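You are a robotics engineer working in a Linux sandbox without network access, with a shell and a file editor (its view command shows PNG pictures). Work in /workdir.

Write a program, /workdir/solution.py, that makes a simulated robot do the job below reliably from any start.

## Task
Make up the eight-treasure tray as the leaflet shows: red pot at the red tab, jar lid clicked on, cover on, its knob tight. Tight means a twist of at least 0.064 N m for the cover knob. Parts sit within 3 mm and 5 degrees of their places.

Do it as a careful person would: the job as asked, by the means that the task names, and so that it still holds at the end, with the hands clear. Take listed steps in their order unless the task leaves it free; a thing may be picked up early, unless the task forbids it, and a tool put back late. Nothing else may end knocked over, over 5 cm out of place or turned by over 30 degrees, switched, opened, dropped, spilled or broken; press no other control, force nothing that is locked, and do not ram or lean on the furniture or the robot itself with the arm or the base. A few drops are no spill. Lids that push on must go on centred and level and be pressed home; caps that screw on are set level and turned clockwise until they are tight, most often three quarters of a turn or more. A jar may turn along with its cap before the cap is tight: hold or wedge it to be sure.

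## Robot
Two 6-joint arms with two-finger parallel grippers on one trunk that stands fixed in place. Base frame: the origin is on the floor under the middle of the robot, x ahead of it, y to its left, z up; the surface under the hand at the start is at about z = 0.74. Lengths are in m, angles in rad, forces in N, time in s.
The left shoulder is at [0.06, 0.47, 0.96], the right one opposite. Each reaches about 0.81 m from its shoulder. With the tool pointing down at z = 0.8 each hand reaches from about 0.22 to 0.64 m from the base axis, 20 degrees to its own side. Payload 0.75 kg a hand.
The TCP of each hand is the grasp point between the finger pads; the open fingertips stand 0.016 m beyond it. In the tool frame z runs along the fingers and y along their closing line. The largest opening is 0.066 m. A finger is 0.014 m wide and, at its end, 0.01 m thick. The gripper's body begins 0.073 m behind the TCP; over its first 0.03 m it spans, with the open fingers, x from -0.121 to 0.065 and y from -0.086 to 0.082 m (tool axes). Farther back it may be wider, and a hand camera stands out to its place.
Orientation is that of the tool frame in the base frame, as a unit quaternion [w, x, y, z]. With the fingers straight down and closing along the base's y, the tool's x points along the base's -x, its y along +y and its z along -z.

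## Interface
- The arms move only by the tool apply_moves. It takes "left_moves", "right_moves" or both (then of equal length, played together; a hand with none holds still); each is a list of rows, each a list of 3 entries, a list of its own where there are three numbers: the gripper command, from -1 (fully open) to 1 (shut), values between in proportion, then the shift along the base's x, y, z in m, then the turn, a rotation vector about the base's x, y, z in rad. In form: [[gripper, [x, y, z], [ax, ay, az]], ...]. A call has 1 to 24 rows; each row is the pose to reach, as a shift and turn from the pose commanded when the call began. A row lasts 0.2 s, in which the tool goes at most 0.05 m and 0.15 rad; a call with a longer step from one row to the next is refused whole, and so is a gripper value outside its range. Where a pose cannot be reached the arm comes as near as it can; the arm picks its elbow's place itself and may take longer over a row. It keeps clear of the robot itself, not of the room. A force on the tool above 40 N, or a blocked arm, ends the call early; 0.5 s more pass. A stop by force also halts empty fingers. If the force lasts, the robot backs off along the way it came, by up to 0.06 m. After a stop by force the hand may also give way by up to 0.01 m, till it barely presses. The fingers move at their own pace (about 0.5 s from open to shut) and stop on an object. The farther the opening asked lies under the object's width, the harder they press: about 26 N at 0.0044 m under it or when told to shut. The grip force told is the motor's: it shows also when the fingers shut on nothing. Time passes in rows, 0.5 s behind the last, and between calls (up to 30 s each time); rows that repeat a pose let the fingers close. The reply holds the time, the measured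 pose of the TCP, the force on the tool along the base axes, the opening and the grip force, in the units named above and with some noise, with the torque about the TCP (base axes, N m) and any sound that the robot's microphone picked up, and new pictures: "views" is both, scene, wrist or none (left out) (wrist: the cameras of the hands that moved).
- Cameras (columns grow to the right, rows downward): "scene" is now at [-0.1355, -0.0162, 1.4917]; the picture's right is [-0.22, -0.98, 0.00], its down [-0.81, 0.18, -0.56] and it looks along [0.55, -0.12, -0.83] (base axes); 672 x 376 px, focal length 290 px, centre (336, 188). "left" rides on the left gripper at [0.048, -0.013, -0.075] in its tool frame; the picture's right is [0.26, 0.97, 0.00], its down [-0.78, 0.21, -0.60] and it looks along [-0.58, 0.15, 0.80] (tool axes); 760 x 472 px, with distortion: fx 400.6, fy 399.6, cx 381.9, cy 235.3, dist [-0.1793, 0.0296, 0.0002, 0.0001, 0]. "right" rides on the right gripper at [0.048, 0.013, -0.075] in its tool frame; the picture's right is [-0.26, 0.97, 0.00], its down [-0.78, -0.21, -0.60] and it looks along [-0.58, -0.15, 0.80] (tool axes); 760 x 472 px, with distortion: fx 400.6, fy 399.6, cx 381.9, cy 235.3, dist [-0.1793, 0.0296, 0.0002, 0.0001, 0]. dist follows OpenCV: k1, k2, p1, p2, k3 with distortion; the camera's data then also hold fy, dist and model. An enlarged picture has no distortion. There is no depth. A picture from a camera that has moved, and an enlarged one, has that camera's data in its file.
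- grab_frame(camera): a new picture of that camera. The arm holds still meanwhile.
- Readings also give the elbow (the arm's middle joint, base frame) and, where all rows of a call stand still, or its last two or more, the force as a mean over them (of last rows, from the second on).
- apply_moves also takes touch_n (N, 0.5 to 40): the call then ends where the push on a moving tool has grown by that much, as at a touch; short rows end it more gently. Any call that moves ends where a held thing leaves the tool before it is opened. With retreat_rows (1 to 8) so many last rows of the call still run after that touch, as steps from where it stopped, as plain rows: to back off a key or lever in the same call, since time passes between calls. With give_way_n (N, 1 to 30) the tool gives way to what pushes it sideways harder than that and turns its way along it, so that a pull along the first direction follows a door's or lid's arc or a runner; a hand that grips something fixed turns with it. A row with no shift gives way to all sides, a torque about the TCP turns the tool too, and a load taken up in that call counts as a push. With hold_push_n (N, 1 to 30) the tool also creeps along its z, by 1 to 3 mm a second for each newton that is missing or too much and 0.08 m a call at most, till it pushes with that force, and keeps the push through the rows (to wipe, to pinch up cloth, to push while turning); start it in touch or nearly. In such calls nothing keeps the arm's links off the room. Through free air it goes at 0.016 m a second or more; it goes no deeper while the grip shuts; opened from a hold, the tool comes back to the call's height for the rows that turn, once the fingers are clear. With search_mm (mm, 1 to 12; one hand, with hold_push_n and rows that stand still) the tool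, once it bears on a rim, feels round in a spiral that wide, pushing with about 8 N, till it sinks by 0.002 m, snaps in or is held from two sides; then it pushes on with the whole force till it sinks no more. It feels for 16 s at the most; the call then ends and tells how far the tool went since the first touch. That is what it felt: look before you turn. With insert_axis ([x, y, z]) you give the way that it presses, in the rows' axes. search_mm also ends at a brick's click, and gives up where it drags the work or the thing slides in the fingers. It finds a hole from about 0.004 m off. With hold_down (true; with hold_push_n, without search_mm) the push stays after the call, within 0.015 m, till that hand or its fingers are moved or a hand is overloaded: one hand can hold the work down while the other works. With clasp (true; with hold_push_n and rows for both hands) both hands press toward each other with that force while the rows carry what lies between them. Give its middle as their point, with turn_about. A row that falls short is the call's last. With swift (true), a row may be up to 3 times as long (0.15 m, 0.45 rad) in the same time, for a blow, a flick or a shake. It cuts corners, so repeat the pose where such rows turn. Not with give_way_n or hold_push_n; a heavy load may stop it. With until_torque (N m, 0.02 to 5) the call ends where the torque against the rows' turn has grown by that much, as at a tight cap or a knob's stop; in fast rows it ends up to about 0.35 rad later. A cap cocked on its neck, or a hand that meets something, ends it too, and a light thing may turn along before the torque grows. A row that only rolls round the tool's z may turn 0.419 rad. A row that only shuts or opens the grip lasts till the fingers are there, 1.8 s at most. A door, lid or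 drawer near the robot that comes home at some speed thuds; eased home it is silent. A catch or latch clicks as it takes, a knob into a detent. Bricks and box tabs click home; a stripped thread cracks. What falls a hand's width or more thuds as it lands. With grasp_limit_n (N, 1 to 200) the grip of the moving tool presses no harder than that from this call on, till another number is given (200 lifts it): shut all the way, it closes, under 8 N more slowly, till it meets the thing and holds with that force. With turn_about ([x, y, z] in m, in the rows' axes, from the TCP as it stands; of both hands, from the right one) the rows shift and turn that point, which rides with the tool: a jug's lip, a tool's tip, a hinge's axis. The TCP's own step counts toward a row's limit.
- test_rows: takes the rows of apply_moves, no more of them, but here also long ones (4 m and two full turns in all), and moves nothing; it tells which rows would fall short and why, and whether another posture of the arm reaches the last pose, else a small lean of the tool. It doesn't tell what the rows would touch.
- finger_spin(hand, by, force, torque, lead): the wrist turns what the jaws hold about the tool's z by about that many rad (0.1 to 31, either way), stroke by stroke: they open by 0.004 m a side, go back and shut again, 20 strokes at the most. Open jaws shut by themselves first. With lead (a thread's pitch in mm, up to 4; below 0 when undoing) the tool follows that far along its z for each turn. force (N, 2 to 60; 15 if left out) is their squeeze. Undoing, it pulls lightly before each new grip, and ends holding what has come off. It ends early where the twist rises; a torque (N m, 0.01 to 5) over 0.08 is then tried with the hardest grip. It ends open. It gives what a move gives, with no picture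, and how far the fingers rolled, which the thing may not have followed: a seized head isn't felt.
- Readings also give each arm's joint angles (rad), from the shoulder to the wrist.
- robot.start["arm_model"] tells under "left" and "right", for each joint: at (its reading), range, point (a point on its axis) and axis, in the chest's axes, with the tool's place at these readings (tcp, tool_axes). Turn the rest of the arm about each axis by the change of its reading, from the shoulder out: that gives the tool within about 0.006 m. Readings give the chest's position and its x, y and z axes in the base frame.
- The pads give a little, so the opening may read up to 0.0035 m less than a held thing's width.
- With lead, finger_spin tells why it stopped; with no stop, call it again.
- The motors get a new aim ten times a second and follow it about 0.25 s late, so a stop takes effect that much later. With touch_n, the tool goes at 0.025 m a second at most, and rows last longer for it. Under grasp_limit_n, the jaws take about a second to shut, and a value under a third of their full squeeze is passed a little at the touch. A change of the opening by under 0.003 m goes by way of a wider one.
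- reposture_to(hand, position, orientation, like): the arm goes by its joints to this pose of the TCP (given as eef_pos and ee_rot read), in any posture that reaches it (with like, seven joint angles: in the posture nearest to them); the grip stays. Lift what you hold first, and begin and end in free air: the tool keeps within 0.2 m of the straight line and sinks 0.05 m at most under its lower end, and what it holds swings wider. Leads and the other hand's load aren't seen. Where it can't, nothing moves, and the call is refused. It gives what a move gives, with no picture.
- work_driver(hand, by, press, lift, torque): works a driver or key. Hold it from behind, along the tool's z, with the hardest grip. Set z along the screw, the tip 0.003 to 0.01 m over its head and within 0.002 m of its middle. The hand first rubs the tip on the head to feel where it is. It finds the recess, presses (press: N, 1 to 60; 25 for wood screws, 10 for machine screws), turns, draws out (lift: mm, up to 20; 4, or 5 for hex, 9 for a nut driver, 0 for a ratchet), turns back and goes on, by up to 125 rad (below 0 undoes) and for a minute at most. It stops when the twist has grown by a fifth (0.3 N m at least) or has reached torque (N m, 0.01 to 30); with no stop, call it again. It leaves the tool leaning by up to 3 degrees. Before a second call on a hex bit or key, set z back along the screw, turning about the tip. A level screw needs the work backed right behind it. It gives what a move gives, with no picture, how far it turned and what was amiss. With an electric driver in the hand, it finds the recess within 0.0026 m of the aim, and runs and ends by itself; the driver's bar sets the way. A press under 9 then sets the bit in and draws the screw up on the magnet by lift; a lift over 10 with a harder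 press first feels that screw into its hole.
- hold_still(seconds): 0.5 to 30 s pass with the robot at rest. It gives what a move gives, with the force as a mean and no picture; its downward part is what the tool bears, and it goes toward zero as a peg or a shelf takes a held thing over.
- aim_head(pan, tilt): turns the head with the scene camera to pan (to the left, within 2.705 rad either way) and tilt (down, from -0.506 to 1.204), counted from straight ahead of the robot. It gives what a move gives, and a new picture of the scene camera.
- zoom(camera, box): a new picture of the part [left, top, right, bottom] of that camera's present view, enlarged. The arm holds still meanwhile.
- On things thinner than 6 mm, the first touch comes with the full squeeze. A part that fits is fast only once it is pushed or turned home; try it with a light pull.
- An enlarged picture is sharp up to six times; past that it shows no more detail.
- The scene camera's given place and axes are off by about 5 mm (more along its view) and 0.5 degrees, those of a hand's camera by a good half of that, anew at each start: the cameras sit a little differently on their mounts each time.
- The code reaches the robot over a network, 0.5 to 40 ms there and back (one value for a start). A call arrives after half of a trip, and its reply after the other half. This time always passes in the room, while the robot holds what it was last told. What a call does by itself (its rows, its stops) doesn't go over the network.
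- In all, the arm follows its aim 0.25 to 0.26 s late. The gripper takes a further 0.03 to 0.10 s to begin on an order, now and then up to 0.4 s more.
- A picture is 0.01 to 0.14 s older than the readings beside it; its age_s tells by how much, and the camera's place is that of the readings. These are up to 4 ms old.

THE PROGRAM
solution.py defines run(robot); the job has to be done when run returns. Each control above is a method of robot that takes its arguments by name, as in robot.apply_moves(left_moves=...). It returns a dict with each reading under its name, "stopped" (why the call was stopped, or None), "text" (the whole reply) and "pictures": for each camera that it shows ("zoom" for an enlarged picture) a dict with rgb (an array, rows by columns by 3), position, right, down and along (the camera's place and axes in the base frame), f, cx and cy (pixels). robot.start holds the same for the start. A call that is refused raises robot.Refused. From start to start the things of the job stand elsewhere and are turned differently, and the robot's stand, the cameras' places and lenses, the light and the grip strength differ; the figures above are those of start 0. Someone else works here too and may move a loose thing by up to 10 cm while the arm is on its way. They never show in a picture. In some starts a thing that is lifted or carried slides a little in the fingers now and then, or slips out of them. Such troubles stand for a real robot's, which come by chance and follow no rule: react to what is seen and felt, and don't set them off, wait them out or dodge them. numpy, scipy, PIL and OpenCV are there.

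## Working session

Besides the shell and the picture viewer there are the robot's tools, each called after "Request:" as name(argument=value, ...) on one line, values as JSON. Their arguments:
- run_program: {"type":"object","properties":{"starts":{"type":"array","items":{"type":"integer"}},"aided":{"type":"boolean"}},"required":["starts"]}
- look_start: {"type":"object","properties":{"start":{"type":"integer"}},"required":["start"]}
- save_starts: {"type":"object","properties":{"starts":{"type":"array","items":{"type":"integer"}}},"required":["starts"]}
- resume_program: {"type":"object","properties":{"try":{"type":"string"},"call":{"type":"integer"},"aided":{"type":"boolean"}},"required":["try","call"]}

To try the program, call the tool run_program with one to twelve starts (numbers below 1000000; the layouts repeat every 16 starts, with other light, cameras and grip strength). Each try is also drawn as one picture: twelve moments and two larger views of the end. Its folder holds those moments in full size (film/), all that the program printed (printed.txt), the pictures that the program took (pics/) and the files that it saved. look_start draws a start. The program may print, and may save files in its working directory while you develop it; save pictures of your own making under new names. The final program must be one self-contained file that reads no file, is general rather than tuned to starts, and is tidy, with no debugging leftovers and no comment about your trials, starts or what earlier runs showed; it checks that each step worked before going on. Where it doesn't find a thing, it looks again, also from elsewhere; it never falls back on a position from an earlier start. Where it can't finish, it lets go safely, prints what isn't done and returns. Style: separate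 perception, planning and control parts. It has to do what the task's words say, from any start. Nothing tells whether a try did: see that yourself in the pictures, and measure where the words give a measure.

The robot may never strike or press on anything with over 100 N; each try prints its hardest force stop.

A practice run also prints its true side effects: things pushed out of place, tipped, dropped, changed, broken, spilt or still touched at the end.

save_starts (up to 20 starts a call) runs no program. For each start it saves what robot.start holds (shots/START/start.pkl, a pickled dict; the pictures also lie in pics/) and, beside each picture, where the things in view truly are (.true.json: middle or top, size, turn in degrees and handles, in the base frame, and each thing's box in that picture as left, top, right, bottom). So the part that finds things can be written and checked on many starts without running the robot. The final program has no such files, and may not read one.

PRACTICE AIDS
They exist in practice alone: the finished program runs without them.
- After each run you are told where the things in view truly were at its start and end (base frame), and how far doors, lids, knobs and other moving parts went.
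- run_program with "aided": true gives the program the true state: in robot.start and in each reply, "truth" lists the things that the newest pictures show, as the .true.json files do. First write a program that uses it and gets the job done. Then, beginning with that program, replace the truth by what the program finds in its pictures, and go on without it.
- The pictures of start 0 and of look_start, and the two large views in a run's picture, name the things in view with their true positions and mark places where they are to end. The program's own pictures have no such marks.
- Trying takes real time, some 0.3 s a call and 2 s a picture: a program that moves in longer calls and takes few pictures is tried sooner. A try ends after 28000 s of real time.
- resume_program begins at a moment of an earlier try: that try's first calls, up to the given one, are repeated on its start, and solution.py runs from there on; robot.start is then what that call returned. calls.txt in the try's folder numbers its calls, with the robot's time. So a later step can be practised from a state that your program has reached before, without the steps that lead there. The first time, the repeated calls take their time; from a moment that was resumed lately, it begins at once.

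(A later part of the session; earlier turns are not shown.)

```bash
cd /workdir; cat src/30_planner.py
```

```text
# ======================================================================================================
# Planning: grips, routes and paths
# ======================================================================================================

class Site:
    """The heights, over the table, of what stands on it: the given things and anything foreign."""

    CELL = 0.002

    def __init__(self, things, foreign, margin=0.003):
        heights = np.zeros(table_grid(self.CELL).shape[:2], np.float32)
        solids = [carry(thing.pose, solid.corners) for thing in things for solid in thing.shape.solids + thing.shape.glass]
        for corners in sorted(solids, key=lambda corners: corners[:, 2].max()):
            self.draw(heights, corners, corners[:, 2].max() - TABLE_Z)
        foreign = cv2.resize(foreign, heights.shape[::-1], interpolation=cv2.INTER_NEAREST)
        self.taken = (heights > 0) | (foreign > 0.012)
        self.tight, self.roomy, self.foreign = self.grown(heights, margin), self.grown(heights, 0.012), self.grown(foreign, 0.01)

    @classmethod
    def draw(cls, image, corners, value):
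        cells = np.round((corners[:, :2] - WORK_AREA[0]) / cls.CELL)[:, ::-1].astype(np.int32)
        cv2.fillConvexPoly(image, cv2.convexHull(cells), float(value))

    def grown(self, heights, margin):
        size = 2 * round(margin / self.CELL) + 1
        return cv2.dilate(np.where(heights > 0, heights + margin, -0.002), cv2.getStructuringElement(cv2.MORPH_ELLIPSE, (size, size)))

    def cells(self, x, y):
        return tuple(np.clip(((values - low) / self.CELL + 0.5).astype(int), 0, size - 1)
                     for values, low, size in zip((x, y), WORK_AREA[0], self.taken.shape))

    def depths(self, poses, points):
        """For each pose, how deep the points reach into the things (with a tight and a roomy margin) and into
        anything foreign (below 0 they are clear), and how many of them are in anything foreign."""
        rows = []
        for part in np.array_split(poses, 1 + len(poses) // 2000):
            x, y, z = np.moveaxis(part[:, :3] @ np.c_[points, np.ones(len(points))].T, 1, 0)
            cells = self.cells(x, y)
            depths = [heights[cells] + TABLE_Z - z for heights in (self.tight, self.roomy, self.foreign)]
            rows.append([*(depth.max(axis=1) for depth in depths), ramp(depths[2], 0, 0.012).sum(axis=1)])
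        return np.hstack(rows)


class Leg:
    """One pick and place: the arm, the tool's pose in the thing's frame and the width that it grips. The thing goes to
    `spot` on the table or, without one, to its place in the tray, turned by `turn`."""

    def __init__(self, thing, arm, grip, width, spot=None, turn=0.0):
        self.thing, self.arm, self.grip, self.width, self.spot, self.turn = thing, arm, grip, width, spot, turn
        self.gap = thing.handle.gap_for(width)

    def hover(self, tool, more=0.0):
        """A pose, drawn back from a tool pose at the thing, in which the fingertips are well over the thing."""
        return backed(tool, self.thing.corners()[:, 2].max() - carry(tool, PAD)[2] + 0.013 + more)


class Planner:
    """Chooses arms, grips and paths. A grip has an azimuth, and a lean about the line along which the fingers close;
    leaning outward lengthens the reach."""

    AZIMUTHS, LEANS = np.arange(24) * 15 * DEG, np.arange(-20, 56, 5) * DEG
    SPOT_COST = 2.5

    def __init__(self, kit, arms, eyes):
        self.kit, self.arms, self.eyes = kit, arms, eyes
        self.bench = np.zeros(table_grid(Site.CELL).shape[:2], np.uint8)
        self.troubles = []

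    def mark_bench(self):
        """Things may be put down on the part of the table where they stand now."""
        Site.draw(self.bench, np.vstack([thing.corners() for thing in self.kit.found()]), 1)
        self.bench = cv2.dilate(self.bench, np.ones((17, 41)))

    def give_up(self, spot):
        Site.draw(self.bench, ring(0.04, 0, 12) + spot[:3, 3], 0)

    def site_without(self, thing, **options):
        return Site(self.kit.others(thing), self.eyes.foreign, **options)

    def grips(self, handle):
        """The tool's poses in the thing's frame, by azimuth and lean, and the width at each azimuth (nan: no grip)."""
        def grip(azimuth, lean):
            rotation = rot_z(azimuth) @ rot_y(-lean) @ DOWN
            return pose_of(handle.place + (0.004 * np.cos(lean) + 0.005 * abs(np.sin(lean))) * UP - rotation @ PAD, rotation)

        widths = np.full(len(self.AZIMUTHS), np.nan)
        widths[::len(widths) // len(handle.widths)] = handle.widths
        return np.array([[grip(azimuth, lean) for lean in self.LEANS] for azimuth in self.AZIMUTHS]), widths

    @staticmethod
    def strain(arm, tools, spare=0.0):
        """How awkward tool poses, and those a little above them, are for an arm; infinite where it can't take them with
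        some leeway to spare."""
        cost = 0.6 * (np.arccos(np.clip(-tools[..., 2, 2], -1, 1)) / (45 * DEG)) ** 2
        for height in (0.0, 0.04):
            joints = arm.calibration.joints_for(raised(tools, height))
            cost = cost + (0.5 * ramp(joints[..., 1], 1.03, 1.19) ** 2 + 0.5 * ramp(joints[..., 2], 0.9, 0.53) ** 2
                           + 0.5 * ramp(joints[..., 4], 0.7, 0.35) ** 2 + 0.25 * joints[..., 3] ** 2 + 0.02 * joints[..., 5] ** 2)
            cost = np.where(arm.chain.leeway(joints) < spare, np.inf, cost)
        return cost

    def costs(self, arm, tools, gap, site, allowed=True, spare=0.0):
        """The strain of tool poses, with more for coming near anything and for being like poses that brought trouble."""
        costs = np.where(allowed, self.strain(arm, tools, spare), np.inf)
        possible = np.isfinite(costs)
        if possible.any():
            tight, roomy, _, intruding = site.depths(tools[possible], hand_points(round(gap, 3)))
            costs[possible] += np.where(tight > 0, np.inf, ramp(roomy, 0, 0.012) + 1.5 * np.sqrt(intruding) + 0.3 * intruding)
        for pose in self.troubles:
            turn, shift = (np.linalg.norm(part, axis=(-2, -1)) for part in np.split(tools - pose, [3], axis=-1))
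            costs += 0.6 * ramp(turn, 0.9, 0.3) * (shift < 0.12)
        return costs

    def route(self, thing, place, kept_free=None):
        """The first leg of the easiest way of a thing to a place: straight there, or to a spot where it can be gripped
        anew, by either hand. With `kept_free`, the corners of an area, it goes to a spot outside that area."""
        site, (grips, widths), gap = self.site_without(thing), self.grips(thing.handle), thing.handle.widest_gap
        turns = np.arange(0, 2 * np.pi - 0.01, thing.period or self.AZIMUTHS[1])
        goals, allowed = np.array([turned(place, turn) for turn in turns]), np.isfinite(widths)[:, None]
        fetch = np.array([self.costs(arm, thing.pose @ grips, gap, site, allowed) for arm in self.arms])
        deliver = np.array([self.costs(arm, goals[:, None, None] @ grips, gap, site, allowed) for arm in self.arms])
        options = []
        if kept_free is None:
            swing = np.abs(wrapped(turns + yaw_of(place) - yaw_of(thing.pose)))
            totals = fetch[:, None] + deliver + 0.05 * swing[:, None, None]
            options = [(cost, Leg(thing, self.arms[k], grips[a, n], widths[a], turn=turns[t]), goals[t])
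                       for cost, (k, t, a, n) in cheapest(totals, 40)]
            options = [next((option for option in options if self.can_carry(*option[1:])), (np.inf, None, None))]
        if not options or options[0][0] > self.SPOT_COST + 0.5:
            options += self.detours(thing, site, fetch, deliver.min(axis=1), kept_free)
        for _, leg, goal in sorted(options, key=lambda option: option[0]):
            if leg and self.can_carry(leg, goal):
                return leg
        raise Trouble(f"no way found to bring the {thing.name} to its place")

    def detours(self, thing, site, fetch, deliver, kept_free):
        """Ways by a spot on the table, as (cost, first leg, spot)."""
        handle, (grips, widths) = thing.handle, self.grips(thing.handle)
        places, room = self.spots(thing, thing.upright, site, kept_free)
        if not len(places):
            return []
        tools = np.array([standing(place, 0) @ thing.upright for place in places])[:, None, None] @ grips
        stay = np.array([self.costs(arm, tools, handle.widest_gap + 0.004, site, spare=0.025) for arm in self.arms])
        options = []
        for y, yaw in enumerate(self.AZIMUTHS):
            there = np.roll(stay, -y, axis=2)
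            onward = (there + deliver[:, None]).min(axis=(0, 2, 3)) + room[:, y] + self.SPOT_COST
            for cost, (k, s, a, n) in cheapest(there + fetch[:, None] + onward[:, None, None], 4):
                spot = standing(places[s], yaw) @ thing.upright
                options.append((cost, Leg(thing, self.arms[k], grips[a, n], widths[a], spot), spot))
        return options

    def righting(self, thing):
        """The leg that sets a fallen thing upright on a free spot or, failing that, lays it down so that this can be done."""
        site, leans = self.site_without(thing), [pose_of(rotation=rot_y(lean * DEG)) for lean in range(0, 360, 10)]
        widths = np.repeat([width for width, _ in thing.pinches], len(leans))
        grips = np.array([frame @ lean @ pose_of(-PAD) for _, frame in thing.pinches for lean in leans])
        fetch = self.pinch_costs(thing, thing.pose[None], grips, widths, self.site_without(thing, margin=0.001))
        finish, options = None, []
        for rest in [thing.upright, *thing.lying]:
            spots, room = self.resting_poses(thing, rest, site)
            stay = self.pinch_costs(thing, spots, grips, widths, site) + room[:, None]
            if finish is None:
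                finish, onward = stay.min(axis=1, keepdims=True, initial=np.inf), 0
            else:
                onward = self.SPOT_COST + (stay + finish).min(axis=(0, 2))[:, None]
            options += [(cost, Leg(thing, self.arms[k], grips[g], widths[g], spots[s]))
                        for cost, (k, s, g) in cheapest(fetch + stay + onward, 1)]
            if options and options[0][0] < 2 * self.SPOT_COST:
                break
        if not options:
            raise Trouble(f"no way found to pick up the {thing.name}")
        return min(options, key=lambda option: option[0])[1]

    def pinch_costs(self, thing, poses, grips, widths, site):
        """By arm, pose and grip: the cost of gripping a thing in poses that differ only in their place and azimuth."""
        costs = np.full((len(self.arms), len(poses), len(grips)), np.inf)
        for width in set(widths) if len(poses) else ():
            gap, slopes = thing.handle.gap_for(width), poses[0, 2, :3] @ grips[:, :3, :3]
            chosen = [g for g in np.flatnonzero((widths == width) & (slopes[:, 2] < -0.3) & (np.abs(slopes[:, 1]) < 0.65))
                      if self.gets_round(thing, poses[0], grips[g], gap)]
            for k, arm in enumerate(self.arms):
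                costs[k][:, chosen] = self.costs(arm, poses[:, None] @ grips[chosen], gap, site) + 3 * slopes[chosen, 1] ** 2
        return costs

    @staticmethod
    def gets_round(thing, pose, grip, gap):
        """Whether the open hand can come down to a grip without touching the thing."""
        starts, ends = (carry(tool, hand_points(round(gap, 3))) for tool in (grip, inverse(pose) @ backed(pose @ grip, 0.08)))
        return not any(solid.cuts(starts, ends, 0.002).any() for solid in thing.shape.solids + thing.shape.glass)

    def refuge(self, arm):
        """The leg that ends with an arm's load on a free spot near by."""
        thing, grip, site = arm.load, inverse(arm.hold), self.site_without(arm.load)
        for rest in [thing.upright, *thing.lying]:
            spots, room = self.resting_poses(thing, rest, site)
            costs = self.costs(arm, spots @ grip, thing.handle.gap_for(arm.gap), site) + room
            for _, index in cheapest(costs + 2 * np.linalg.norm(spots[:, :2, 3] - arm.tool[:2, 3], axis=1), 1):
                return Leg(thing, arm, grip, arm.gap, spots[index])
        raise Trouble(f"no free spot for the {thing.name}")

    def resting_poses(self, thing, rest, site):
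        """Some free poses of a thing that rests on the table in a given way, and the cost of the room that it has in each."""
        places, room = self.spots(thing, rest, site)
        free = np.argwhere(np.isfinite(room))
        free = free[np.random.default_rng(0).permutation(len(free))[:1500]]
        return np.array([standing(places[s], self.AZIMUTHS[y]) @ rest for s, y in free]).reshape(-1, 4, 4), room[tuple(free.T)]

    def spots(self, thing, rest, site, kept_free=None):
        """New, free places for a thing that rests in a given way, and the cost of the room that it has there in each azimuth."""
        free = ((self.bench > 0) & ~site.taken).astype(np.uint8)
        if kept_free is not None:
            Site.draw(free, kept_free, 0)
        distance = cv2.distanceTransform(free, cv2.DIST_L2, 5) * Site.CELL
        base = spread_over(carry(rest, thing.shape.hull.corners))[:, :2]
        wanted = np.zeros_like(free, bool)
        wanted[::14, ::14] = True
        wanted[::2, ::2] |= (distance == cv2.dilate(distance, np.ones((5, 5))))[::2, ::2]
        wanted &= np.linalg.norm((table_grid(Site.CELL) - carry(thing.pose, thing.handle.place))[..., :2], axis=-1) > 0.008
        places = table_grid(Site.CELL)[wanted & (distance > 0.5 * np.linalg.norm(base, axis=1).max())][:, :2]
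        turned_base = np.array([base @ rot_z(yaw)[:2, :2].T for yaw in self.AZIMUTHS])
        room = distance[site.cells(*np.moveaxis(places[:, None, None] + turned_base, -1, 0))].min(axis=2)
        usable = room.max(axis=1, initial=0) > 0.006
        return places[usable], np.where(room > 0.006, 1.5 * ramp(room, 0.02, 0.006), np.inf)[usable]

    def can_carry(self, leg, goal):
        ends = leg.arm.calibration.joints_for(raised(np.array([leg.thing.pose, goal]) @ leg.grip, 0.05))
        return self.level_path(leg.arm, *ends)[1] < 15 * DEG

    @staticmethod
    def level_path(arm, start, end):
        """Joint angles from one posture to another that keep a load as level as the wrist allows, and the most that the
        load tips on the way."""
        plain = np.linspace(start, end, 25)
        poses = np.array([arm.chain.pose(joints) for joints in plain])
        up = unit(np.linspace(poses[0, 2, :3], poses[-1, 2, :3], len(poses)))
        tips = np.cross(np.einsum("nij,nj->ni", poses[:, :3, :3], up), UP)
        for share in (1.0, 0.7, 0.4):
            path = arm.chain.solve(np.array([twisted(pose, np.r_[0, 0, 0, share * tip], pose[:3, 3] - Chain.HAND * pose[:3, 2])
                                             for pose, tip in zip(poses, tips)]))
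            path[:, :3] = plain[:, :3]
            if path[:, 4].min() > 0.3 and np.abs(np.diff(path, axis=0)).max() < 0.4 and np.abs(path).max() < 3.05:
                return path, (1 - share) * np.linalg.norm(tips, axis=1).max()
        return plain, np.linalg.norm(tips, axis=1).max()

    def path(self, arm, goal):
        """Runs of joint angles by which the tool goes up as far as needed, over everything on the way, and down to a pose."""
        site, start, points = self.site_without(arm.load), arm.tool, self.bulk(arm)
        level = max(min(start[2, 3], goal[2, 3]), *(self.over_everything(pose, points) for pose in (start, goal)))
        for _ in range(12):
            rise, fall = (arm.chain.within_reach(arm.calibration.joints_for(np.array(
                [raised(pose, share * max(0, level - pose[2, 3])) for share in np.linspace(0, 1, 6)]))) for pose in (start, goal))
            across = self.level_path(arm, rise[-1], fall[-1])[0] if arm.load else np.linspace(rise[-1], fall[-1], 25)
            depth = site.depths(np.array([arm.calibration.true_pose(joints) for joints in across]), points)[1:3].max()
            if depth < 0 or level > TABLE_Z + 0.25:
                break
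            level += depth + 0.006
        return [run for run in (rise, across, fall[::-1]) if np.abs(run[0] - run[-1]).max() > 0.005]

    @staticmethod
    def over_everything(tool, points):
        """The tool's height at which the points clear any loose thing, wherever it may have been put."""
        return TABLE_Z + COVER_STUD + 0.008 - (points @ tool[2, :3]).min()

    @staticmethod
    def bulk(arm):
        """Points spread over the hand and its load, in the tool frame."""
        points = hand_points(round(max(arm.gap, arm.wanted_gap), 2))
        if arm.load is None:
            return points
        corners = arm.load.shape.hull.corners
        return np.vstack([points, carry(arm.hold, np.vstack([spread_over(corners), corners]))])

    def viewpoint(self, arm, tool):
        """A free pose, drawn back from a tool pose, from which the hand's camera sees what is to be gripped there."""
        view = tool @ pose_of([0.015, 0, -0.065])
        points = self.bulk(arm)
        return raised(view, max(0.0, self.site_without(None).depths(view[None], points)[1, 0], self.over_everything(view, points) - view[2, 3]))

    def tray_shift(self, shifted_so_far):
        """A shift of the tray that brings all its free places within easy reach and keeps it close to where it stood, and the
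        things in its way."""
        kit, filled, tools, options = self.kit, [self.kit.tray], [], []
        loose = [thing for thing in kit.found() if thing is not kit.tray and not thing.placed]
        for thing in kit.sequence:
            (grips, widths), place = self.grips(thing.handle), kit.place_of(thing)
            poses = place @ grips[np.isfinite(widths)].reshape(-1, 4, 4)
            tight, roomy = Site(filled, 0 * self.eyes.foreign).depths(poses, hand_points(round(thing.handle.widest_gap, 3)))[:2]
            filled.append(Body(place, thing.shape))
            if not thing.placed:
                tools.append((poses[tight < 0], ramp(roomy[tight < 0], 0, 0.012)))
        for shift in box(*[0.006 * np.arange(-10, 11)] * 2, (0,)):
            away = length(shifted_so_far + shift)
            if not shift.any() or away < 0.061 and not self.hemmed_in(shift):
                worst = max(min((self.strain(arm, shifted(poses, shift)) + near).min() for arm in self.arms) for poses, near in tools)
                outline = cv2.convexHull(self.swept(shift)[:, :2].astype(np.float32))
                in_way = [thing for thing in loose if shift.any() and cv2.intersectConvexConvex(outline, footprint(thing))[0] > 0]
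                options.append((min(worst, 20) + 0.5 * shift.any() + 15 * length(shift) + 0.8 * len(in_way) + 3 * (away > 0.044), shift, in_way))
        return min(options, key=lambda option: option[0])[1:]

    def hemmed_in(self, shift):
        """Whether the tray would end on something that is not part of the job."""
        places = carry(shifted(self.kit.tray.pose, shift), ring(0.12, 0))[:, :2]
        cells = np.clip((places - WORK_AREA[0]) / Eyes.FOREIGN_CELL, 0, np.array(self.eyes.foreign.shape) - 1).astype(int)
        return self.eyes.foreign[tuple(cells.T)].max() > 0.012

    def swept(self, shift):
        """Corners of the area that the tray and its tab take up while they are shifted."""
        corners = carry(self.kit.tray.pose, np.vstack([octagon(0.1215, 0), box((0.137,), (-0.02, 0.02), (0,))]))
        return np.vstack([corners, corners + shift])

    def drag(self, shift):
        """The leg that shifts the tray, gripped by one of the walls across the way."""
        tray, site, options = self.kit.tray, self.site_without(self.kit.tray), []
        grips, widths = self.grips(tray.handle)
        for wall in np.arange(8) * np.pi / 4:
            poses = pose_of(rotation=rot_z(wall)) @ grips[np.isfinite(widths)]
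            slant = length(np.cross(turned(tray.pose, wall)[:3, 1], unit(shift)))
            for arm in self.arms:
                costs = sum(self.costs(arm, shifted(tray.pose, way) @ poses, tray.handle.widest_gap, site) for way in (0 * shift, shift))
                options += [(cost + 2 * slant, Leg(tray, arm, poses[index], widths[0], shifted(tray.pose, shift)))
                            for cost, index in cheapest(costs, 1)]
        if not options:
            raise Trouble("no wall of the tray is within reach")
        return min(options, key=lambda option: option[0])[1]

    def press(self, thing):
        """The leg that brings the nearly shut fingertips onto the middle of a thing's top."""
        grips = self.grips(Handle((0, 0, thing.height), [0.0] * 24, 0.006))[0]
        costs = np.array([self.costs(arm, thing.pose @ grips, 0.012, self.site_without(thing)) for arm in self.arms])
        for _, (k, a, n) in cheapest(costs, 1):
            return Leg(thing, self.arms[k], grips[a, n], 0.0)
        raise Trouble(f"the {thing.name} is out of reach")

    def strokes(self, knob):
        """The leg by which the knob on its stud is gripped for a stroke, and how far the hand can turn it from there."""
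        (grips, widths), site, options = self.grips(knob.handle), self.site_without(knob), []
        for arm in self.arms:
            costs = self.costs(arm, knob.pose @ grips, knob.handle.widest_gap, site)
            for count in range(2, 11):
                worst = np.max([np.roll(costs, k, axis=0) for k in range(count + 1)], axis=0)
                options += [(cost + 2.5 / count, Leg(knob, arm, grips[index], widths[0]), self.AZIMUTHS[count])
                            for cost, index in cheapest(worst, 1)]
        if not options:
            raise Trouble(f"the {knob.name} is out of reach")
        return min(options, key=lambda option: option[0])[1:]


def cheapest(costs, count):
    """The lowest finite entries of an array, as (cost, index)."""
    flat = costs.ravel()
    finite = np.flatnonzero(np.isfinite(flat))
    return [(flat[k], np.unravel_index(k, costs.shape)) for k in finite[np.argsort(flat[finite])[:count]]]
```

```bash
cd /workdir; cat src/50_skills.py
```

```text
# ======================================================================================================
# Control: skills
# ======================================================================================================

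class Hands:
    """Moves the arms about, grips things and sets them down, always by what the hand's camera shows."""

    LIGHT_GRIP, FIRM_GRIP = 10, 19  # N
    TIGHT_TWIST = 0.11  # N m; well over what is asked, as the reading is coarse
    SHORT_TURN = 6 * DEG

    def __init__(self, kit, arms, eyes, planner):
        self.kit, self.arms, self.eyes, self.planner = kit, arms, eyes, planner
        self.working = None

    def travel(self, arm, pose):
        if self.working is not arm:
            self.park()
            self.working = arm
        for run_of_joints in self.planner.path(arm, pose):
            arm.follow(run_of_joints, 0.12 if arm.load else 0.22)

    def park(self):
        if self.working:
            self.travel(self.working, self.working.calibration.true_pose(self.working.rest))
            self.working = None

    def learn_mount(self, arm):
        """Turns the resting hand about until its camera has seen the fingertips well."""
        pictures = []
        for roll in (0.6, -0.6, 1.2, -1.2, 0.0):
            pictures.append(self.eyes.picture_from(arm))
            mount, share = self.eyes.find_mount(arm, pictures)
            if share > 0.88:
                break
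            arm.swing_to(arm.rest + [0, 0, 0, 0, -0.3, roll])
        if share > 0.6:
            arm.mount = mount

    def look_over(self, arm, x, y):
        """Looks down on the table with a hand's camera, by which the arm also learns where it is."""
        self.travel(arm, pose_of([x, y, TABLE_Z + 0.2], DOWN))
        self.eyes.look(arm)

    def sight(self, arm, thing, glance=False):
        """Looks at a thing that may have moved a little, and makes sure that nothing round it has been put elsewhere."""
        amiss = self.eyes.look(arm, thing, with_head=thing.askew or thing.placed and not glance)
        if glance or amiss:
            self.check_round(arm, thing.pose)
        if thing.placed:
            thing.placed = thing not in amiss and self.kit.sits(thing)
            if not thing.placed:
                raise Trouble(f"the {thing.name} does not sit in its place")
            self.kit.seat(thing)
        elif self.eyes.mistook(thing):
            raise Changed(f"the {thing.name} is turned another way than it seemed")
        if thing in amiss:
            raise Trouble(f"the {thing.name} is not where it should be")
        if thing.askew and self.kit.sits(thing):
            self.kit.seat(thing)
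            raise Changed(f"the {thing.name} has settled into its place")

    def check_round(self, arm, pose):
        for thing in self.eyes.glance(pose[:3, 3], arm.load):
            raise Changed(f"the {thing.name} has been moved")

    def reach(self, leg):
        """Brings the open fingers round a thing's handle."""
        arm, thing = leg.arm, leg.thing
        arm.wanted_gap = leg.gap
        self.travel(arm, self.planner.viewpoint(arm, thing.pose @ leg.grip))
        self.sight(arm, thing, glance=True)
        arm.go(leg.hover(thing.pose @ leg.grip, 0.004), 0.06)
        self.sight(arm, thing)
        arm.settle(leg.hover(thing.pose @ leg.grip), 0.0012)
        arm.go(thing.pose @ leg.grip, 0.03)
        self.close_in(leg)

    def close_in(self, leg):
        leg.arm.settle(leg.thing.pose @ leg.grip, 0.0012, 2)
        if leg.arm.miss(leg.thing.pose @ leg.grip) > 0.0035:
            raise Trouble(f"the fingers did not get round the {leg.thing.name}")

    def grip(self, leg, squeeze=200):
        arm, thing = leg.arm, leg.thing
        arm.set_gap(0.0, grasp_limit_n=squeeze)
        if not max(0.001, leg.width - 0.004) < arm.gap < leg.width + 0.003:
            raise Trouble(f"the fingers shut to {arm.gap * 1000:.1f} mm on the {thing.name}")

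    def take(self, leg):
        arm, thing = leg.arm, leg.thing
        self.reach(leg)
        self.grip(leg)
        gripped = inverse(arm.tool) @ thing.pose @ leg.grip
        squared_up = np.r_[0, -carry(gripped, PAD)[1], 0, np.cross(gripped[:3, 1], [0, 1, 0])]
        arm.load, arm.hold = thing, twisted(gripped, squared_up, carry(gripped, PAD)) @ inverse(leg.grip)
        self.eyes.look(arm)

    def let_go(self, leg):
        """Opens the fingers, draws them back and looks where the thing has come to rest."""
        arm, thing = leg.arm, leg.thing
        held, goal, arm.load = arm.tool @ arm.hold, self.goal_of(leg), None
        arm.set_gap(leg.gap)
        self.kit.put(thing, turned(pose_of([*held[:2, 3], goal[2, 3]], goal[:3, :3]), yaw_of(held @ inverse(goal))))
        thing.placed = leg.spot is None
        self.draw_back(leg)

    def draw_back(self, leg):
        arm, tool = leg.arm, leg.arm.tool
        arm.go(leg.hover(tool, 0.002), 0.04)
        arm.go(self.planner.viewpoint(arm, tool), 0.08)
        self.sight(arm, leg.thing)

    def goal_of(self, leg):
        return turned(self.kit.place_of(leg.thing), leg.turn) if leg.spot is None else leg.spot

    def over(self, leg, height, offset=(0, 0, 0)):
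        """The tool's pose that holds the load at a height over its goal, with an offset along the load's axes."""
        return raised(self.goal_of(leg), height) @ pose_of(offset) @ inverse(leg.arm.hold)

    def height_of(self, leg):
        return leg.arm.tool[2, 3] - self.over(leg, 0)[2, 3]

    def carry_over(self, leg, height):
        """Lifts the load and carries it to a height over its goal."""
        leg.arm.go(raised(leg.arm.tool, 0.015), 0.04)
        self.travel(leg.arm, self.over(leg, height))
        self.sight_load(leg)

    def sight_load(self, leg):
        """Looks how the load sits in the fingers, and makes sure that its goal is as it was."""
        arm, tray = leg.arm, self.kit.tray
        if not arm.holding:
            raise Trouble(f"the {leg.thing.name} has slipped out of the fingers")
        if leg.spot is not None:
            self.eyes.look(arm)
            self.check_round(arm, leg.spot)
        elif amiss := set(self.eyes.look(arm, tray, with_head=True)) & {leg.thing, tray}:
            self.check_round(arm, tray.pose)
            raise Trouble(f"the {amiss.pop().name} is not where it should be")

    def move_to_spot(self, leg):
        self.take(leg)
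        self.put_down(leg)

    def put_down(self, leg):
        self.carry_over(leg, 0.06)
        if self.lower_till_it_bears(leg) > 0.025:
            self.planner.give_up(leg.spot)
            raise Trouble(f"something is in the way of the {leg.thing.name}")
        self.let_go(leg)

    def lower_till_it_bears(self, leg):
        """Lowers the load in short steps, and gives the height over its goal at which it stops."""
        for height in np.arange(-0.002, self.height_of(leg) - 0.004, 0.006)[::-1]:
            before = self.height_of(leg)
            leg.arm.go(self.over(leg, height), 0.03, free=False)
            if self.height_of(leg) > max(before - 0.002, height + 0.004):
                break
        return self.height_of(leg)

    def move_into_tray(self, leg):
        self.take(leg)
        self.carry_over(leg, leg.thing.depth + 0.022)
        self.lower_in(leg)
        self.let_go(leg)
        self.planner.troubles.clear()

    def lower_in(self, leg):
        """Lowers the load into its place. Where it does not go down it is lifted again."""
        for _ in range(3):
            leg.arm.go(self.over(leg, leg.thing.depth + 0.008))
            self.sight_load(leg)
            if self.feel_onto_stud(leg) if leg.thing is self.kit.knob else self.slide_in(leg):
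                return
        raise Trouble(f"the {leg.thing.name} does not go down into its place")

    def feel_onto_stud(self, leg):
        """Sets the knob down on the stud's end, in one place after another, until it sinks over it."""
        arm, highest = leg.arm, 0.0
        for offset in np.vstack([np.zeros((2, 3)), ring(0.0012, 0, 5), ring(0.0023, 0, 8)]):
            arm.settle(self.over(leg, 0.007, offset), 0.0007)
            arm.go(self.over(leg, -0.0015, offset), 0.015, free=False)
            highest = max(highest, self.height_of(leg))
            if self.height_of(leg) < np.clip(highest - 0.002, 0.001, 0.002):
                return True
            arm.go(self.over(leg, 0.008, offset), free=False)
        return False

    def slide_in(self, leg):
        """Lowers the load all the way, if it goes; a pot keeps inward until it is past the tray's lip."""
        depth, inward = leg.thing.depth, np.array([0.002, 0, 0]) * (leg.thing in self.kit.pots)
        leg.arm.settle(self.over(leg, depth + 0.005, inward), 0.0008)
        return self.ease_down(leg, max(0, depth - 0.008), 0.75 * inward) and self.ease_down(leg, -0.002, 0.2 * inward)

    def ease_down(self, leg, height, offset):
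        """Lowers the load to a height, and works it round a little if it catches on an edge. Tells whether it got there."""
        arm, goal = leg.arm, self.over(leg, height, offset)
        arm.go(goal, 0.02, free=False)
        if self.height_of(leg) > height + 0.005:
            circle = [self.over(leg, self.height_of(leg) - 0.004, offset + aside) for aside in ring(0.002, 0, 8)]
            arm.follow(arm.calibration.joints_for(np.array(circle + [goal])), 0.008, free=False)
        return self.height_of(leg) < height + 0.006

    def drag_tray(self, leg):
        self.take(leg)
        for _ in range(3):
            leg.arm.go(leg.spot @ inverse(leg.arm.hold), 0.02, free=False)
        self.let_go(leg)

    def press_lid(self, leg):
        """Presses the middle of the lid with the shut fingertips, harder and harder, until it is heard to snap."""
        arm, lid, sounds = leg.arm, leg.thing, self.eyes.link.sounds
        arm.wanted_gap = 0.012
        self.travel(arm, raised(lid.pose @ leg.grip, 0.012))
        self.sight(arm, lid)
        arm.settle(raised(lid.pose @ leg.grip, 0.005), 0.0012)
        arm.go(raised(lid.pose @ leg.grip, -0.002), 0.02, free=False)
        touch = arm.tool
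        for force in range(6, 31, 4):
            if "snap" not in sounds:
                arm.go(touch, force=-force * UP, free=False)
        arm.go(raised(touch, 0.02), 0.04, free=False)
        if "snap" not in sounds:
            raise Trouble("the jar lid does not click")

    def turn(self, leg, angle, speed, force=0.0, pull=np.zeros(3)):
        """Turns the hand clockwise about the upright through the thing that it is to grip, following the thread and
        shifting by `pull`."""
        arm, start = leg.arm, leg.arm.tool
        middle, way = carry(start, inverse(leg.grip)[:3, 3]), np.r_[pull - THREAD_PITCH * angle / (2 * np.pi) * UP, -angle * UP]
        arc = [twisted(start, share * way, middle) for share in np.linspace(0, 1, 31)]
        arm.follow(arm.calibration.joints_for(np.array(arc)), speed, -force * UP, free=False)

    def turn_back(self, leg):
        """Opens the fingers and brings them round the knob to the beginning of a stroke."""
        arm, knob = leg.arm, leg.thing
        arm.set_gap(leg.gap)
        angle = (yaw_of(knob.pose @ leg.grip @ inverse(arm.tool)) + 0.5) % (2 * np.pi) - 0.5
        arc = [turned(knob.pose, -turn) @ leg.grip for turn in np.linspace(angle, 0, 31)]
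        arm.follow(arm.calibration.joints_for(np.array(arc)), 0.2)
        self.sight(arm, knob)
        self.close_in(leg)

    def run_down(self, leg, swing):
        """Runs the knob down its stud, with a grip so light that the fingers slip once it is seated. Should the tray
        creep, the strokes lead it back."""
        turns_left, home = 2 * THREAD_LENGTH / THREAD_PITCH, self.kit.tray.pose[:3, 3]
        while turns_left > 0:
            self.grip(leg, self.LIGHT_GRIP)
            self.turn(leg, swing, 0.12, force=1.5, pull=np.clip(0.3 * (home - self.kit.tray.pose[:3, 3]), -0.003, 0.003))
            self.turn_back(leg)
            if self.kit.knob_travel() > THREAD_LENGTH - 1.5 * THREAD_PITCH:
                turns_left = min(turns_left, 1.5)
            turns_left -= swing / (2 * np.pi)
        if self.kit.knob_travel() < THREAD_LENGTH - 2 * THREAD_PITCH:
            raise Trouble("the cover knob does not run down its stud")

    def twists(self, leg, swing):
        """Turns the hand in short steps, and gives the twist in the wrist after each."""
        for _ in range(round(swing / self.SHORT_TURN)):
            self.turn(leg, self.SHORT_TURN, 0.05, force=1.5 * (leg.arm.wanted_gap == 0))
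            yield leg.arm.twist()

    def tighten(self, leg, swing):
        """Turns the knob with a firm grip until the wrist feels it tight, in two grips running. The grip stays light
        enough to slip before the tray turns along."""
        friction, felt = np.mean(list(self.twists(leg, 3 * self.SHORT_TURN))), 0
        for squeeze in np.linspace(self.FIRM_GRIP, 1.5 * self.FIRM_GRIP, 12):
            self.turn_back(leg)
            if felt == 2:
                return
            self.grip(leg, squeeze)
            felt = felt + 1 if any(twist - friction > self.TIGHT_TWIST for twist in self.twists(leg, min(swing, 60 * DEG))) else 0
        raise Trouble("the cover knob does not get tight")

    def screw_on(self, leg, swing):
        self.reach(leg)
        if self.kit.knob_travel() < THREAD_LENGTH - THREAD_PITCH:
            self.run_down(leg, swing)
        self.tighten(leg, swing)
        self.draw_back(leg)

    def get_clear(self):
        """After a trouble: puts down what the working hand still holds, lets go and parks the arm."""
        arm = self.working
        if arm is None:
            return
        self.planner.troubles.append(arm.tool)
        if arm.load and not arm.holding:
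            arm.load.pose = None
        if not arm.holding or arm.load is self.kit.tray:
            arm.load = None
            arm.set_gap(min(WIDEST_GAP, arm.gap + 0.016))
        arm.go(raised(arm.tool, max(0.0, TABLE_Z + 0.13 - arm.tool[2, 3])), 0.06, free=False)
        arm.swing_to(arm.chain.within_reach(arm.joints))
        if arm.load:
            self.put_down(self.planner.refuge(arm))
        self.park()

    def unload(self):
        """The last resort: lowers what the working hand holds right where it is, and lets go when it bears."""
        arm = self.working
        if arm and arm.load:
            held = arm.tool @ arm.hold
            leg = Leg(arm.load, arm, inverse(arm.hold), arm.gap, shifted(held, (TABLE_Z - held[2, 3]) * UP))
            with contextlib.suppress(Trouble):
                self.lower_till_it_bears(leg)
            arm.load, leg.thing.pose = None, None
            arm.set_gap(leg.gap)
```

```bash
cd /workdir; cat src/28_eyes.py src/26_calibration.py
```

```text
# ======================================================================================================
# Perception: looking with the head and with the hands
# ======================================================================================================

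def camera_pose(picture):
    axes = np.array([picture["right"], picture["down"], picture["along"]]).T
    return pose_of(picture["position"], Rotation.from_matrix(axes).as_matrix())


class Eyes:
    """Keeps the poses of the kit's things, and the arms' calibration, in line with what the cameras show."""

    FOREIGN_CELL = 0.004

    def __init__(self, link, kit):
        self.link, self.kit = link, kit
        self.head = self.head_picture = self.last_views = None
        self.whites = collections.defaultdict(list)
        self.foreign = np.zeros(table_grid(self.FOREIGN_CELL).shape[:2], np.float32)

    def aim_head(self, pan, tilt):
        self.head_picture = self.link.call("aim_head", pan=pan, tilt=tilt)["pictures"]["scene"]
        pose = camera_pose(self.head_picture)
        self.head = Body(pose, doubt=free_doubt(0.006, 0.01) + doubt_along(0.012 * pose[:3, 2]))

    def close_up(self, middle, reach_x, reach_y):
        """An enlarged view from the head of a part of the table."""
        whole = View(self.head_picture, self.head)
        pixels = np.clip(whole.project(box((-reach_x, reach_x), (-reach_y, reach_y), (0.02,)) + [*middle[:2], TABLE_Z]), 0, whole.size)
        corners = [*np.floor(pixels.min(axis=0)), *np.ceil(pixels.max(axis=0))]
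        picture = self.link.call("zoom", camera="scene", box=[int(corner) for corner in corners])["pictures"]["zoom"]
        return View(picture, self.head)

    def survey(self):
        """With the arms out of the way, looks over the whole table and finds whatever is not where it was."""
        kit = self.kit
        views = [self.close_up((x, y), 0.18, 0.33) for x in (0.36, 0.64) for y in (0.29, -0.29)]
        unconfirmed = self.unconfirmed(views)
        self.find([thing for thing in kit.things if thing.pose is None or thing in unconfirmed], views)
        if kit.found():
            self.fit_from_head(views)
            self.foreign = foreign_heights(views, kit.found(), self.FOREIGN_CELL)

    def glance(self, middle, load=None):
        """Checks from the head on what stands round a place. Gives the things that it finds elsewhere than they were."""
        view, moved = self.close_up(middle, 0.2, 0.28), []
        for thing in self.unconfirmed([view]):
            pose = None if thing is load else self.locate(thing, [view], near=thing.pose[:3, 3])[0]
            if pose is not None and length((pose - thing.pose)[:3, 3]) > 0.008:
                self.kit.put(thing, pose)
                moved.append(thing)
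        return moved

    def find(self, things, views):
        """Looks for things anew: first as they stand on the table, then as they may lie after a fall."""
        kit, shares = self.kit, {}
        for thing in things:
            if not kit.contents(thing):
                thing.pose = None
        for thing in things:
            pose, shares[thing] = self.locate(thing, views)
            if pose is not None:
                kit.put(thing, pose)
        for thing in things:
            if thing is not kit.tray and shares[thing] < 0.8:
                pose, share = self.locate(thing, views, fallen=True)
                if share > shares[thing] + 0.1:
                    thing.pose = pose

    def locate(self, thing, views, **options):
        if self.kit.contents(thing):
            return self.trace_tray()
        others = self.kit.others(thing)
        pose, share = locate(thing, views, others, **options)
        if thing is self.kit.tray and pose is not None:
            turn = tab_turn(Body(pose), views, others)
            pose = None if turn is None else turned(pose, turn)
        return pose, share

    def trace_tray(self):
        """Looks for the tray, with all that is in it, round the place where it was."""
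        tray, best = self.kit.tray, (None, 0.5)
        view, group = self.close_up(tray.pose[:3, 3], 0.25, 0.25), self.doubt([tray, *self.kit.contents(tray)], ())
        tray.doubt = level_doubt(0.1, 10 * DEG)
        for turn in np.array([0, 8, -8, 16, -16]) * DEG:
            fit = Fit([view], group, ignored=self.kit.mirroring(), fixed_cameras=True)
            fit.start_from(np.outer([body is tray for body in fit.free], [0, 0, 0, 0, 0, turn]))
            fit.slide([(view, group)], 0.12 * view.focal[0] / length(tray.pose[:3, 3] - view.eye), step=3.0).refine((12, 7, 4, 3))
            best = max(best, (tray.pose, fit.support(*group)[1]), key=lambda trial: trial[1])
            fit.undo()
        return best

    def unconfirmed(self, views):
        """The things outside the tray, or the tray itself, that should show in views from the head and do not."""
        if not self.kit.found():
            return []
        fit = self.fit_from_head(views)
        things = [group[0] for group in self.groups(fit.sought) if fit.expected(*group) >= 25 and fit.support(*group)[1] < 0.5]
        head = self.head.pose
        fit.undo()
        self.head.pose = head
        return things

    def fit_from_head(self, views):
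        things = self.doubt(self.kit.found(), [thing for thing in self.kit.found() if not thing.placed])
        fit = Fit(views, things, ignored=self.kit.mirroring())
        return fit.slide([(view, group) for view in views for group in self.groups(things)], 8).refine((5, 3))

    def doubt(self, things, doubtful):
        for thing in things:
            thing.carrier, thing.pivot = self.kit.tray if thing.placed else None, None
            if thing in doubtful:
                thing.doubt = UNSETTLED if thing.placed else self.askew_doubt(thing) if thing.askew else SOUGHT
            else:
                thing.doubt = SEATED if thing.placed else RESTING
        return things

    def askew_doubt(self, thing):
        """The head cannot tell well how far away a fallen thing lies."""
        return ASKEW + doubt_along(0.012 * unit(thing.pose[:3, 3] - self.head.pose[:3, 3]))

    @staticmethod
    def groups(things):
        """The things, with those together that move together."""
        return [[thing for thing in things if leader in (thing, thing.carrier)] for leader in things if leader.carrier not in things]

    def picture_from(self, arm):
        """A picture from a hand's camera. Its exposure follows the scene late, so a glaring one is taken again."""
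        for _ in range(4):
            picture = self.link.call("grab_frame", camera=arm.side)["pictures"][arm.side]
            if np.mean(picture["rgb"].min(axis=2) >= 250) < 0.06:
                break
        self.whites[arm].append(white_of(picture["rgb"]))
        return picture

    def view_from(self, arm, picture, camera=None):
        """The colour of the light in a hand's view is that of all its pictures."""
        return View(picture, camera, np.median(self.whites[arm], axis=0))

    def find_mount(self, arm, pictures):
        """How the camera sits on a hand, according to the open fingertips, and how well they show. They are dark in all
        pictures, whereas anything behind them is light in some."""
        lightest = dict(pictures[0], rgb=np.max([picture["rgb"] for picture in pictures], axis=0))
        view = self.view_from(arm, lightest, Body(arm.mount, doubt=free_doubt(0.003, 0.004)))
        fingers = Body(np.eye(4), finger_shape(round(arm.gap, 4)))
        fit = Fit([view], [fingers]).slide([(view, [fingers])], 40).refine((15, 9, 5, 3))
        return view.camera.pose, fit.support(fingers)[1]

    def look(self, arm, *doubtful, with_head=False):
        """Takes a picture with a hand's camera and, if wanted, one of the doubtful thing with the head; that thing may
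        have moved a little. Gives the things that should show and do not."""
        view = self.view_from(arm, self.picture_from(arm))
        tool, things, fingers = arm.tool, self.doubt(self.kit.found(), doubtful), finger_shape(round(arm.gap, 3)).solids
        view.camera = Body(tool @ arm.mount, None, arm.calibration.doubt_at(arm.joints), tool[:3, 3])
        view.blind, views = view.silhouette(tool, fingers, 7), [view]
        if with_head:
            views.append(self.close_up((doubtful[0].carrier or doubtful[0]).pose[:3, 3] + [0.03, 0, 0], 0.17, 0.17))
            views[1].blind = views[1].silhouette(tool, fingers + HAND_SOLIDS, 5)
        if arm.load:
            arm.load.pose, arm.load.carrier = self.find_load(arm, views), view.camera
            arm.load.doubt, arm.load.pivot = held_doubt(tool), carry(tool, PAD)
        amiss, self.last_views = self.fit_from_hand(views, things, doubtful), views
        arm.calibration.learn(view.camera.pose @ inverse(arm.mount), view.camera.covariance)
        if arm.load and arm.load not in amiss:
            arm.hold = inverse(arm.tool) @ arm.load.pose
        return amiss

    def mistook(self, thing):
        """Whether the last look shows a loose thing turned another way than it seemed; if so, its pose is put right."""
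        better = better_lookalike(thing, thing.pose, self.last_views, self.kit.others(thing))
        if better:
            thing.pose = better[0]
        return bool(better)

    @staticmethod
    def find_load(arm, views):
        """The pose of what a hand holds, which may have slid down or swivelled between the fingers."""
        tool, best = arm.tool, (0.3, arm.tool @ arm.hold)
        for swivel, sink in itertools.product(np.array([0, 12, -12, 25, -25]) * DEG, np.arange(5) * 0.005):
            pose = twisted(tool @ arm.hold, np.r_[-sink * UP, swivel * tool[:3, 1]], carry(tool, PAD))
            load = Body(pose, arm.load.shape, held_doubt(tool), carry(tool, PAD))
            share = Fit(views[:1], [load], fixed_cameras=True).refine((12, 7, 4, 3)).support(load)[1]
            if share > best[0] + 0.05:
                best = share, load.pose
            if best[0] > 0.7:
                break
        return best[1]

    def fit_from_hand(self, views, things, doubtful):
        """Fits the things to the hand's view as they are expected and, if that leaves anything unexplained, after a wider
        search; then to all views together. Gives the things that stay unexplained."""
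        spread = np.sqrt(np.diag(views[0].camera.doubt))
        reach = min(110, 3 * views[0].focal[0] * (spread[:3].max() / 0.2 + spread[3:].max()))
        ignored, trials = [thing for thing in self.kit.mirroring() if thing not in doubtful], []
        for wide in (False, True):
            fit = Fit(views, things, ignored=ignored)
            if wide:
                self.search_widely(fit, reach, doubtful)
            fit.refine((9, 5, 3))
            shares = {group[0]: fit.support(*group)[1] for group in self.groups(things) + [[thing] for thing in doubtful if thing.placed]
                      if fit.expected(*group) >= 25}
            trials.append((fit.support(*things)[0], fit.twists, shares))
            fit.undo()
            if reach < 40 and min(shares.values(), default=1) > 0.7:
                break
        _, twists, shares = max(trials, key=lambda trial: trial[0])
        amiss = [thing for thing, share in shares.items() if share < 0.35]
        self.fit = Fit(views, things, ignored=ignored + amiss).start_from(twists).refine((4, 3))
        return amiss

    def search_widely(self, fit, reach, doubtful):
        view, groups = fit.views[0], self.groups(fit.sought)
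        while reach > 20:
            fit.slide([(view, [thing for thing in fit.sought if thing.carrier is not view.camera])], reach)
            reach /= 2.2
        fit.slide([(view, group) for group in groups], 12)
        fit.slide([(view, group) for group in groups if group[0] in doubtful or group[0].carrier is view.camera],
                  60 if any(thing.askew for thing in doubtful) else 30)


class Calibration:
    """How an arm's true tool pose differs from what its joints read; a Kalman filter learns it from the hand camera.

    The state holds lasting joint offsets, a twist of the whole arm about its shoulder, joint offsets that change with
    the posture, and a twist at the tool that holds only close to the last look.
    """

    SPREAD = np.r_[0.015, 0.025, 0.03, 0.04, 0.05, 0.05, [0.006] * 3, [0.006] * 3,
                   0.002, 0.004, 0.005, 0.008, 0.008, 0.008, [0.0008] * 3, [0.003] * 3]
    FADING = np.repeat([0.0, 0.0, 1.0, 4.0], 6)  # for each rad that the joints move

    def __init__(self, chain):
        self.chain, self.last_joints = chain, np.zeros(6)
        self.state, self.covariance = np.zeros(24), np.diag(self.SPREAD ** 2)

    def parts(self):
        lasting, whole, changing, local = self.state.reshape(4, 6)
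        return twisted(np.eye(4), whole, self.chain.shoulder), lasting + changing, twisted(np.eye(4), local, np.zeros(3))

    def true_pose(self, joints):
        whole, offsets, local = self.parts()
        return whole @ self.chain.pose(joints + offsets) @ local

    def joints_for(self, poses):
        whole, offsets, local = self.parts()
        return self.chain.solve(inverse(whole) @ poses @ inverse(local)) - offsets

    def effects(self, joints):
        """How the tool twists with each entry of the state."""
        pose, jacobian, whole = self.true_pose(joints), self.chain.jacobian(joints + self.parts()[1]), np.eye(6)
        whole[:3, 3:] = np.cross(np.eye(3), pose[:3, 3] - self.chain.shoulder).T
        return np.hstack([jacobian, whole, jacobian, block_diag(pose[:3, :3], pose[:3, :3])])

    def doubt_at(self, joints):
        """Moves the filter on to a posture, and gives the covariance of the tool's pose there."""
        kept = np.exp(-self.FADING * (0.02 + length(joints - self.last_joints)))
        self.covariance = self.covariance * np.outer(kept, kept) + np.diag((1 - kept ** 2) * self.SPREAD ** 2)
        self.last_joints, effects = joints, self.effects(joints)
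        return effects @ self.covariance @ effects.T

    def learn(self, seen_pose, seen_doubt):
        """Takes in the tool's pose as a fit has found it, starting from the last doubt given."""
        effects = self.effects(self.last_joints)
        doubt = effects @ self.covariance @ effects.T
        gain = self.covariance @ effects.T @ np.linalg.inv(doubt)
        for _ in range(2):
            self.state += gain @ twist_between(self.true_pose(self.last_joints), seen_pose)
        self.covariance -= gain @ (doubt - seen_doubt) @ gain.T
```

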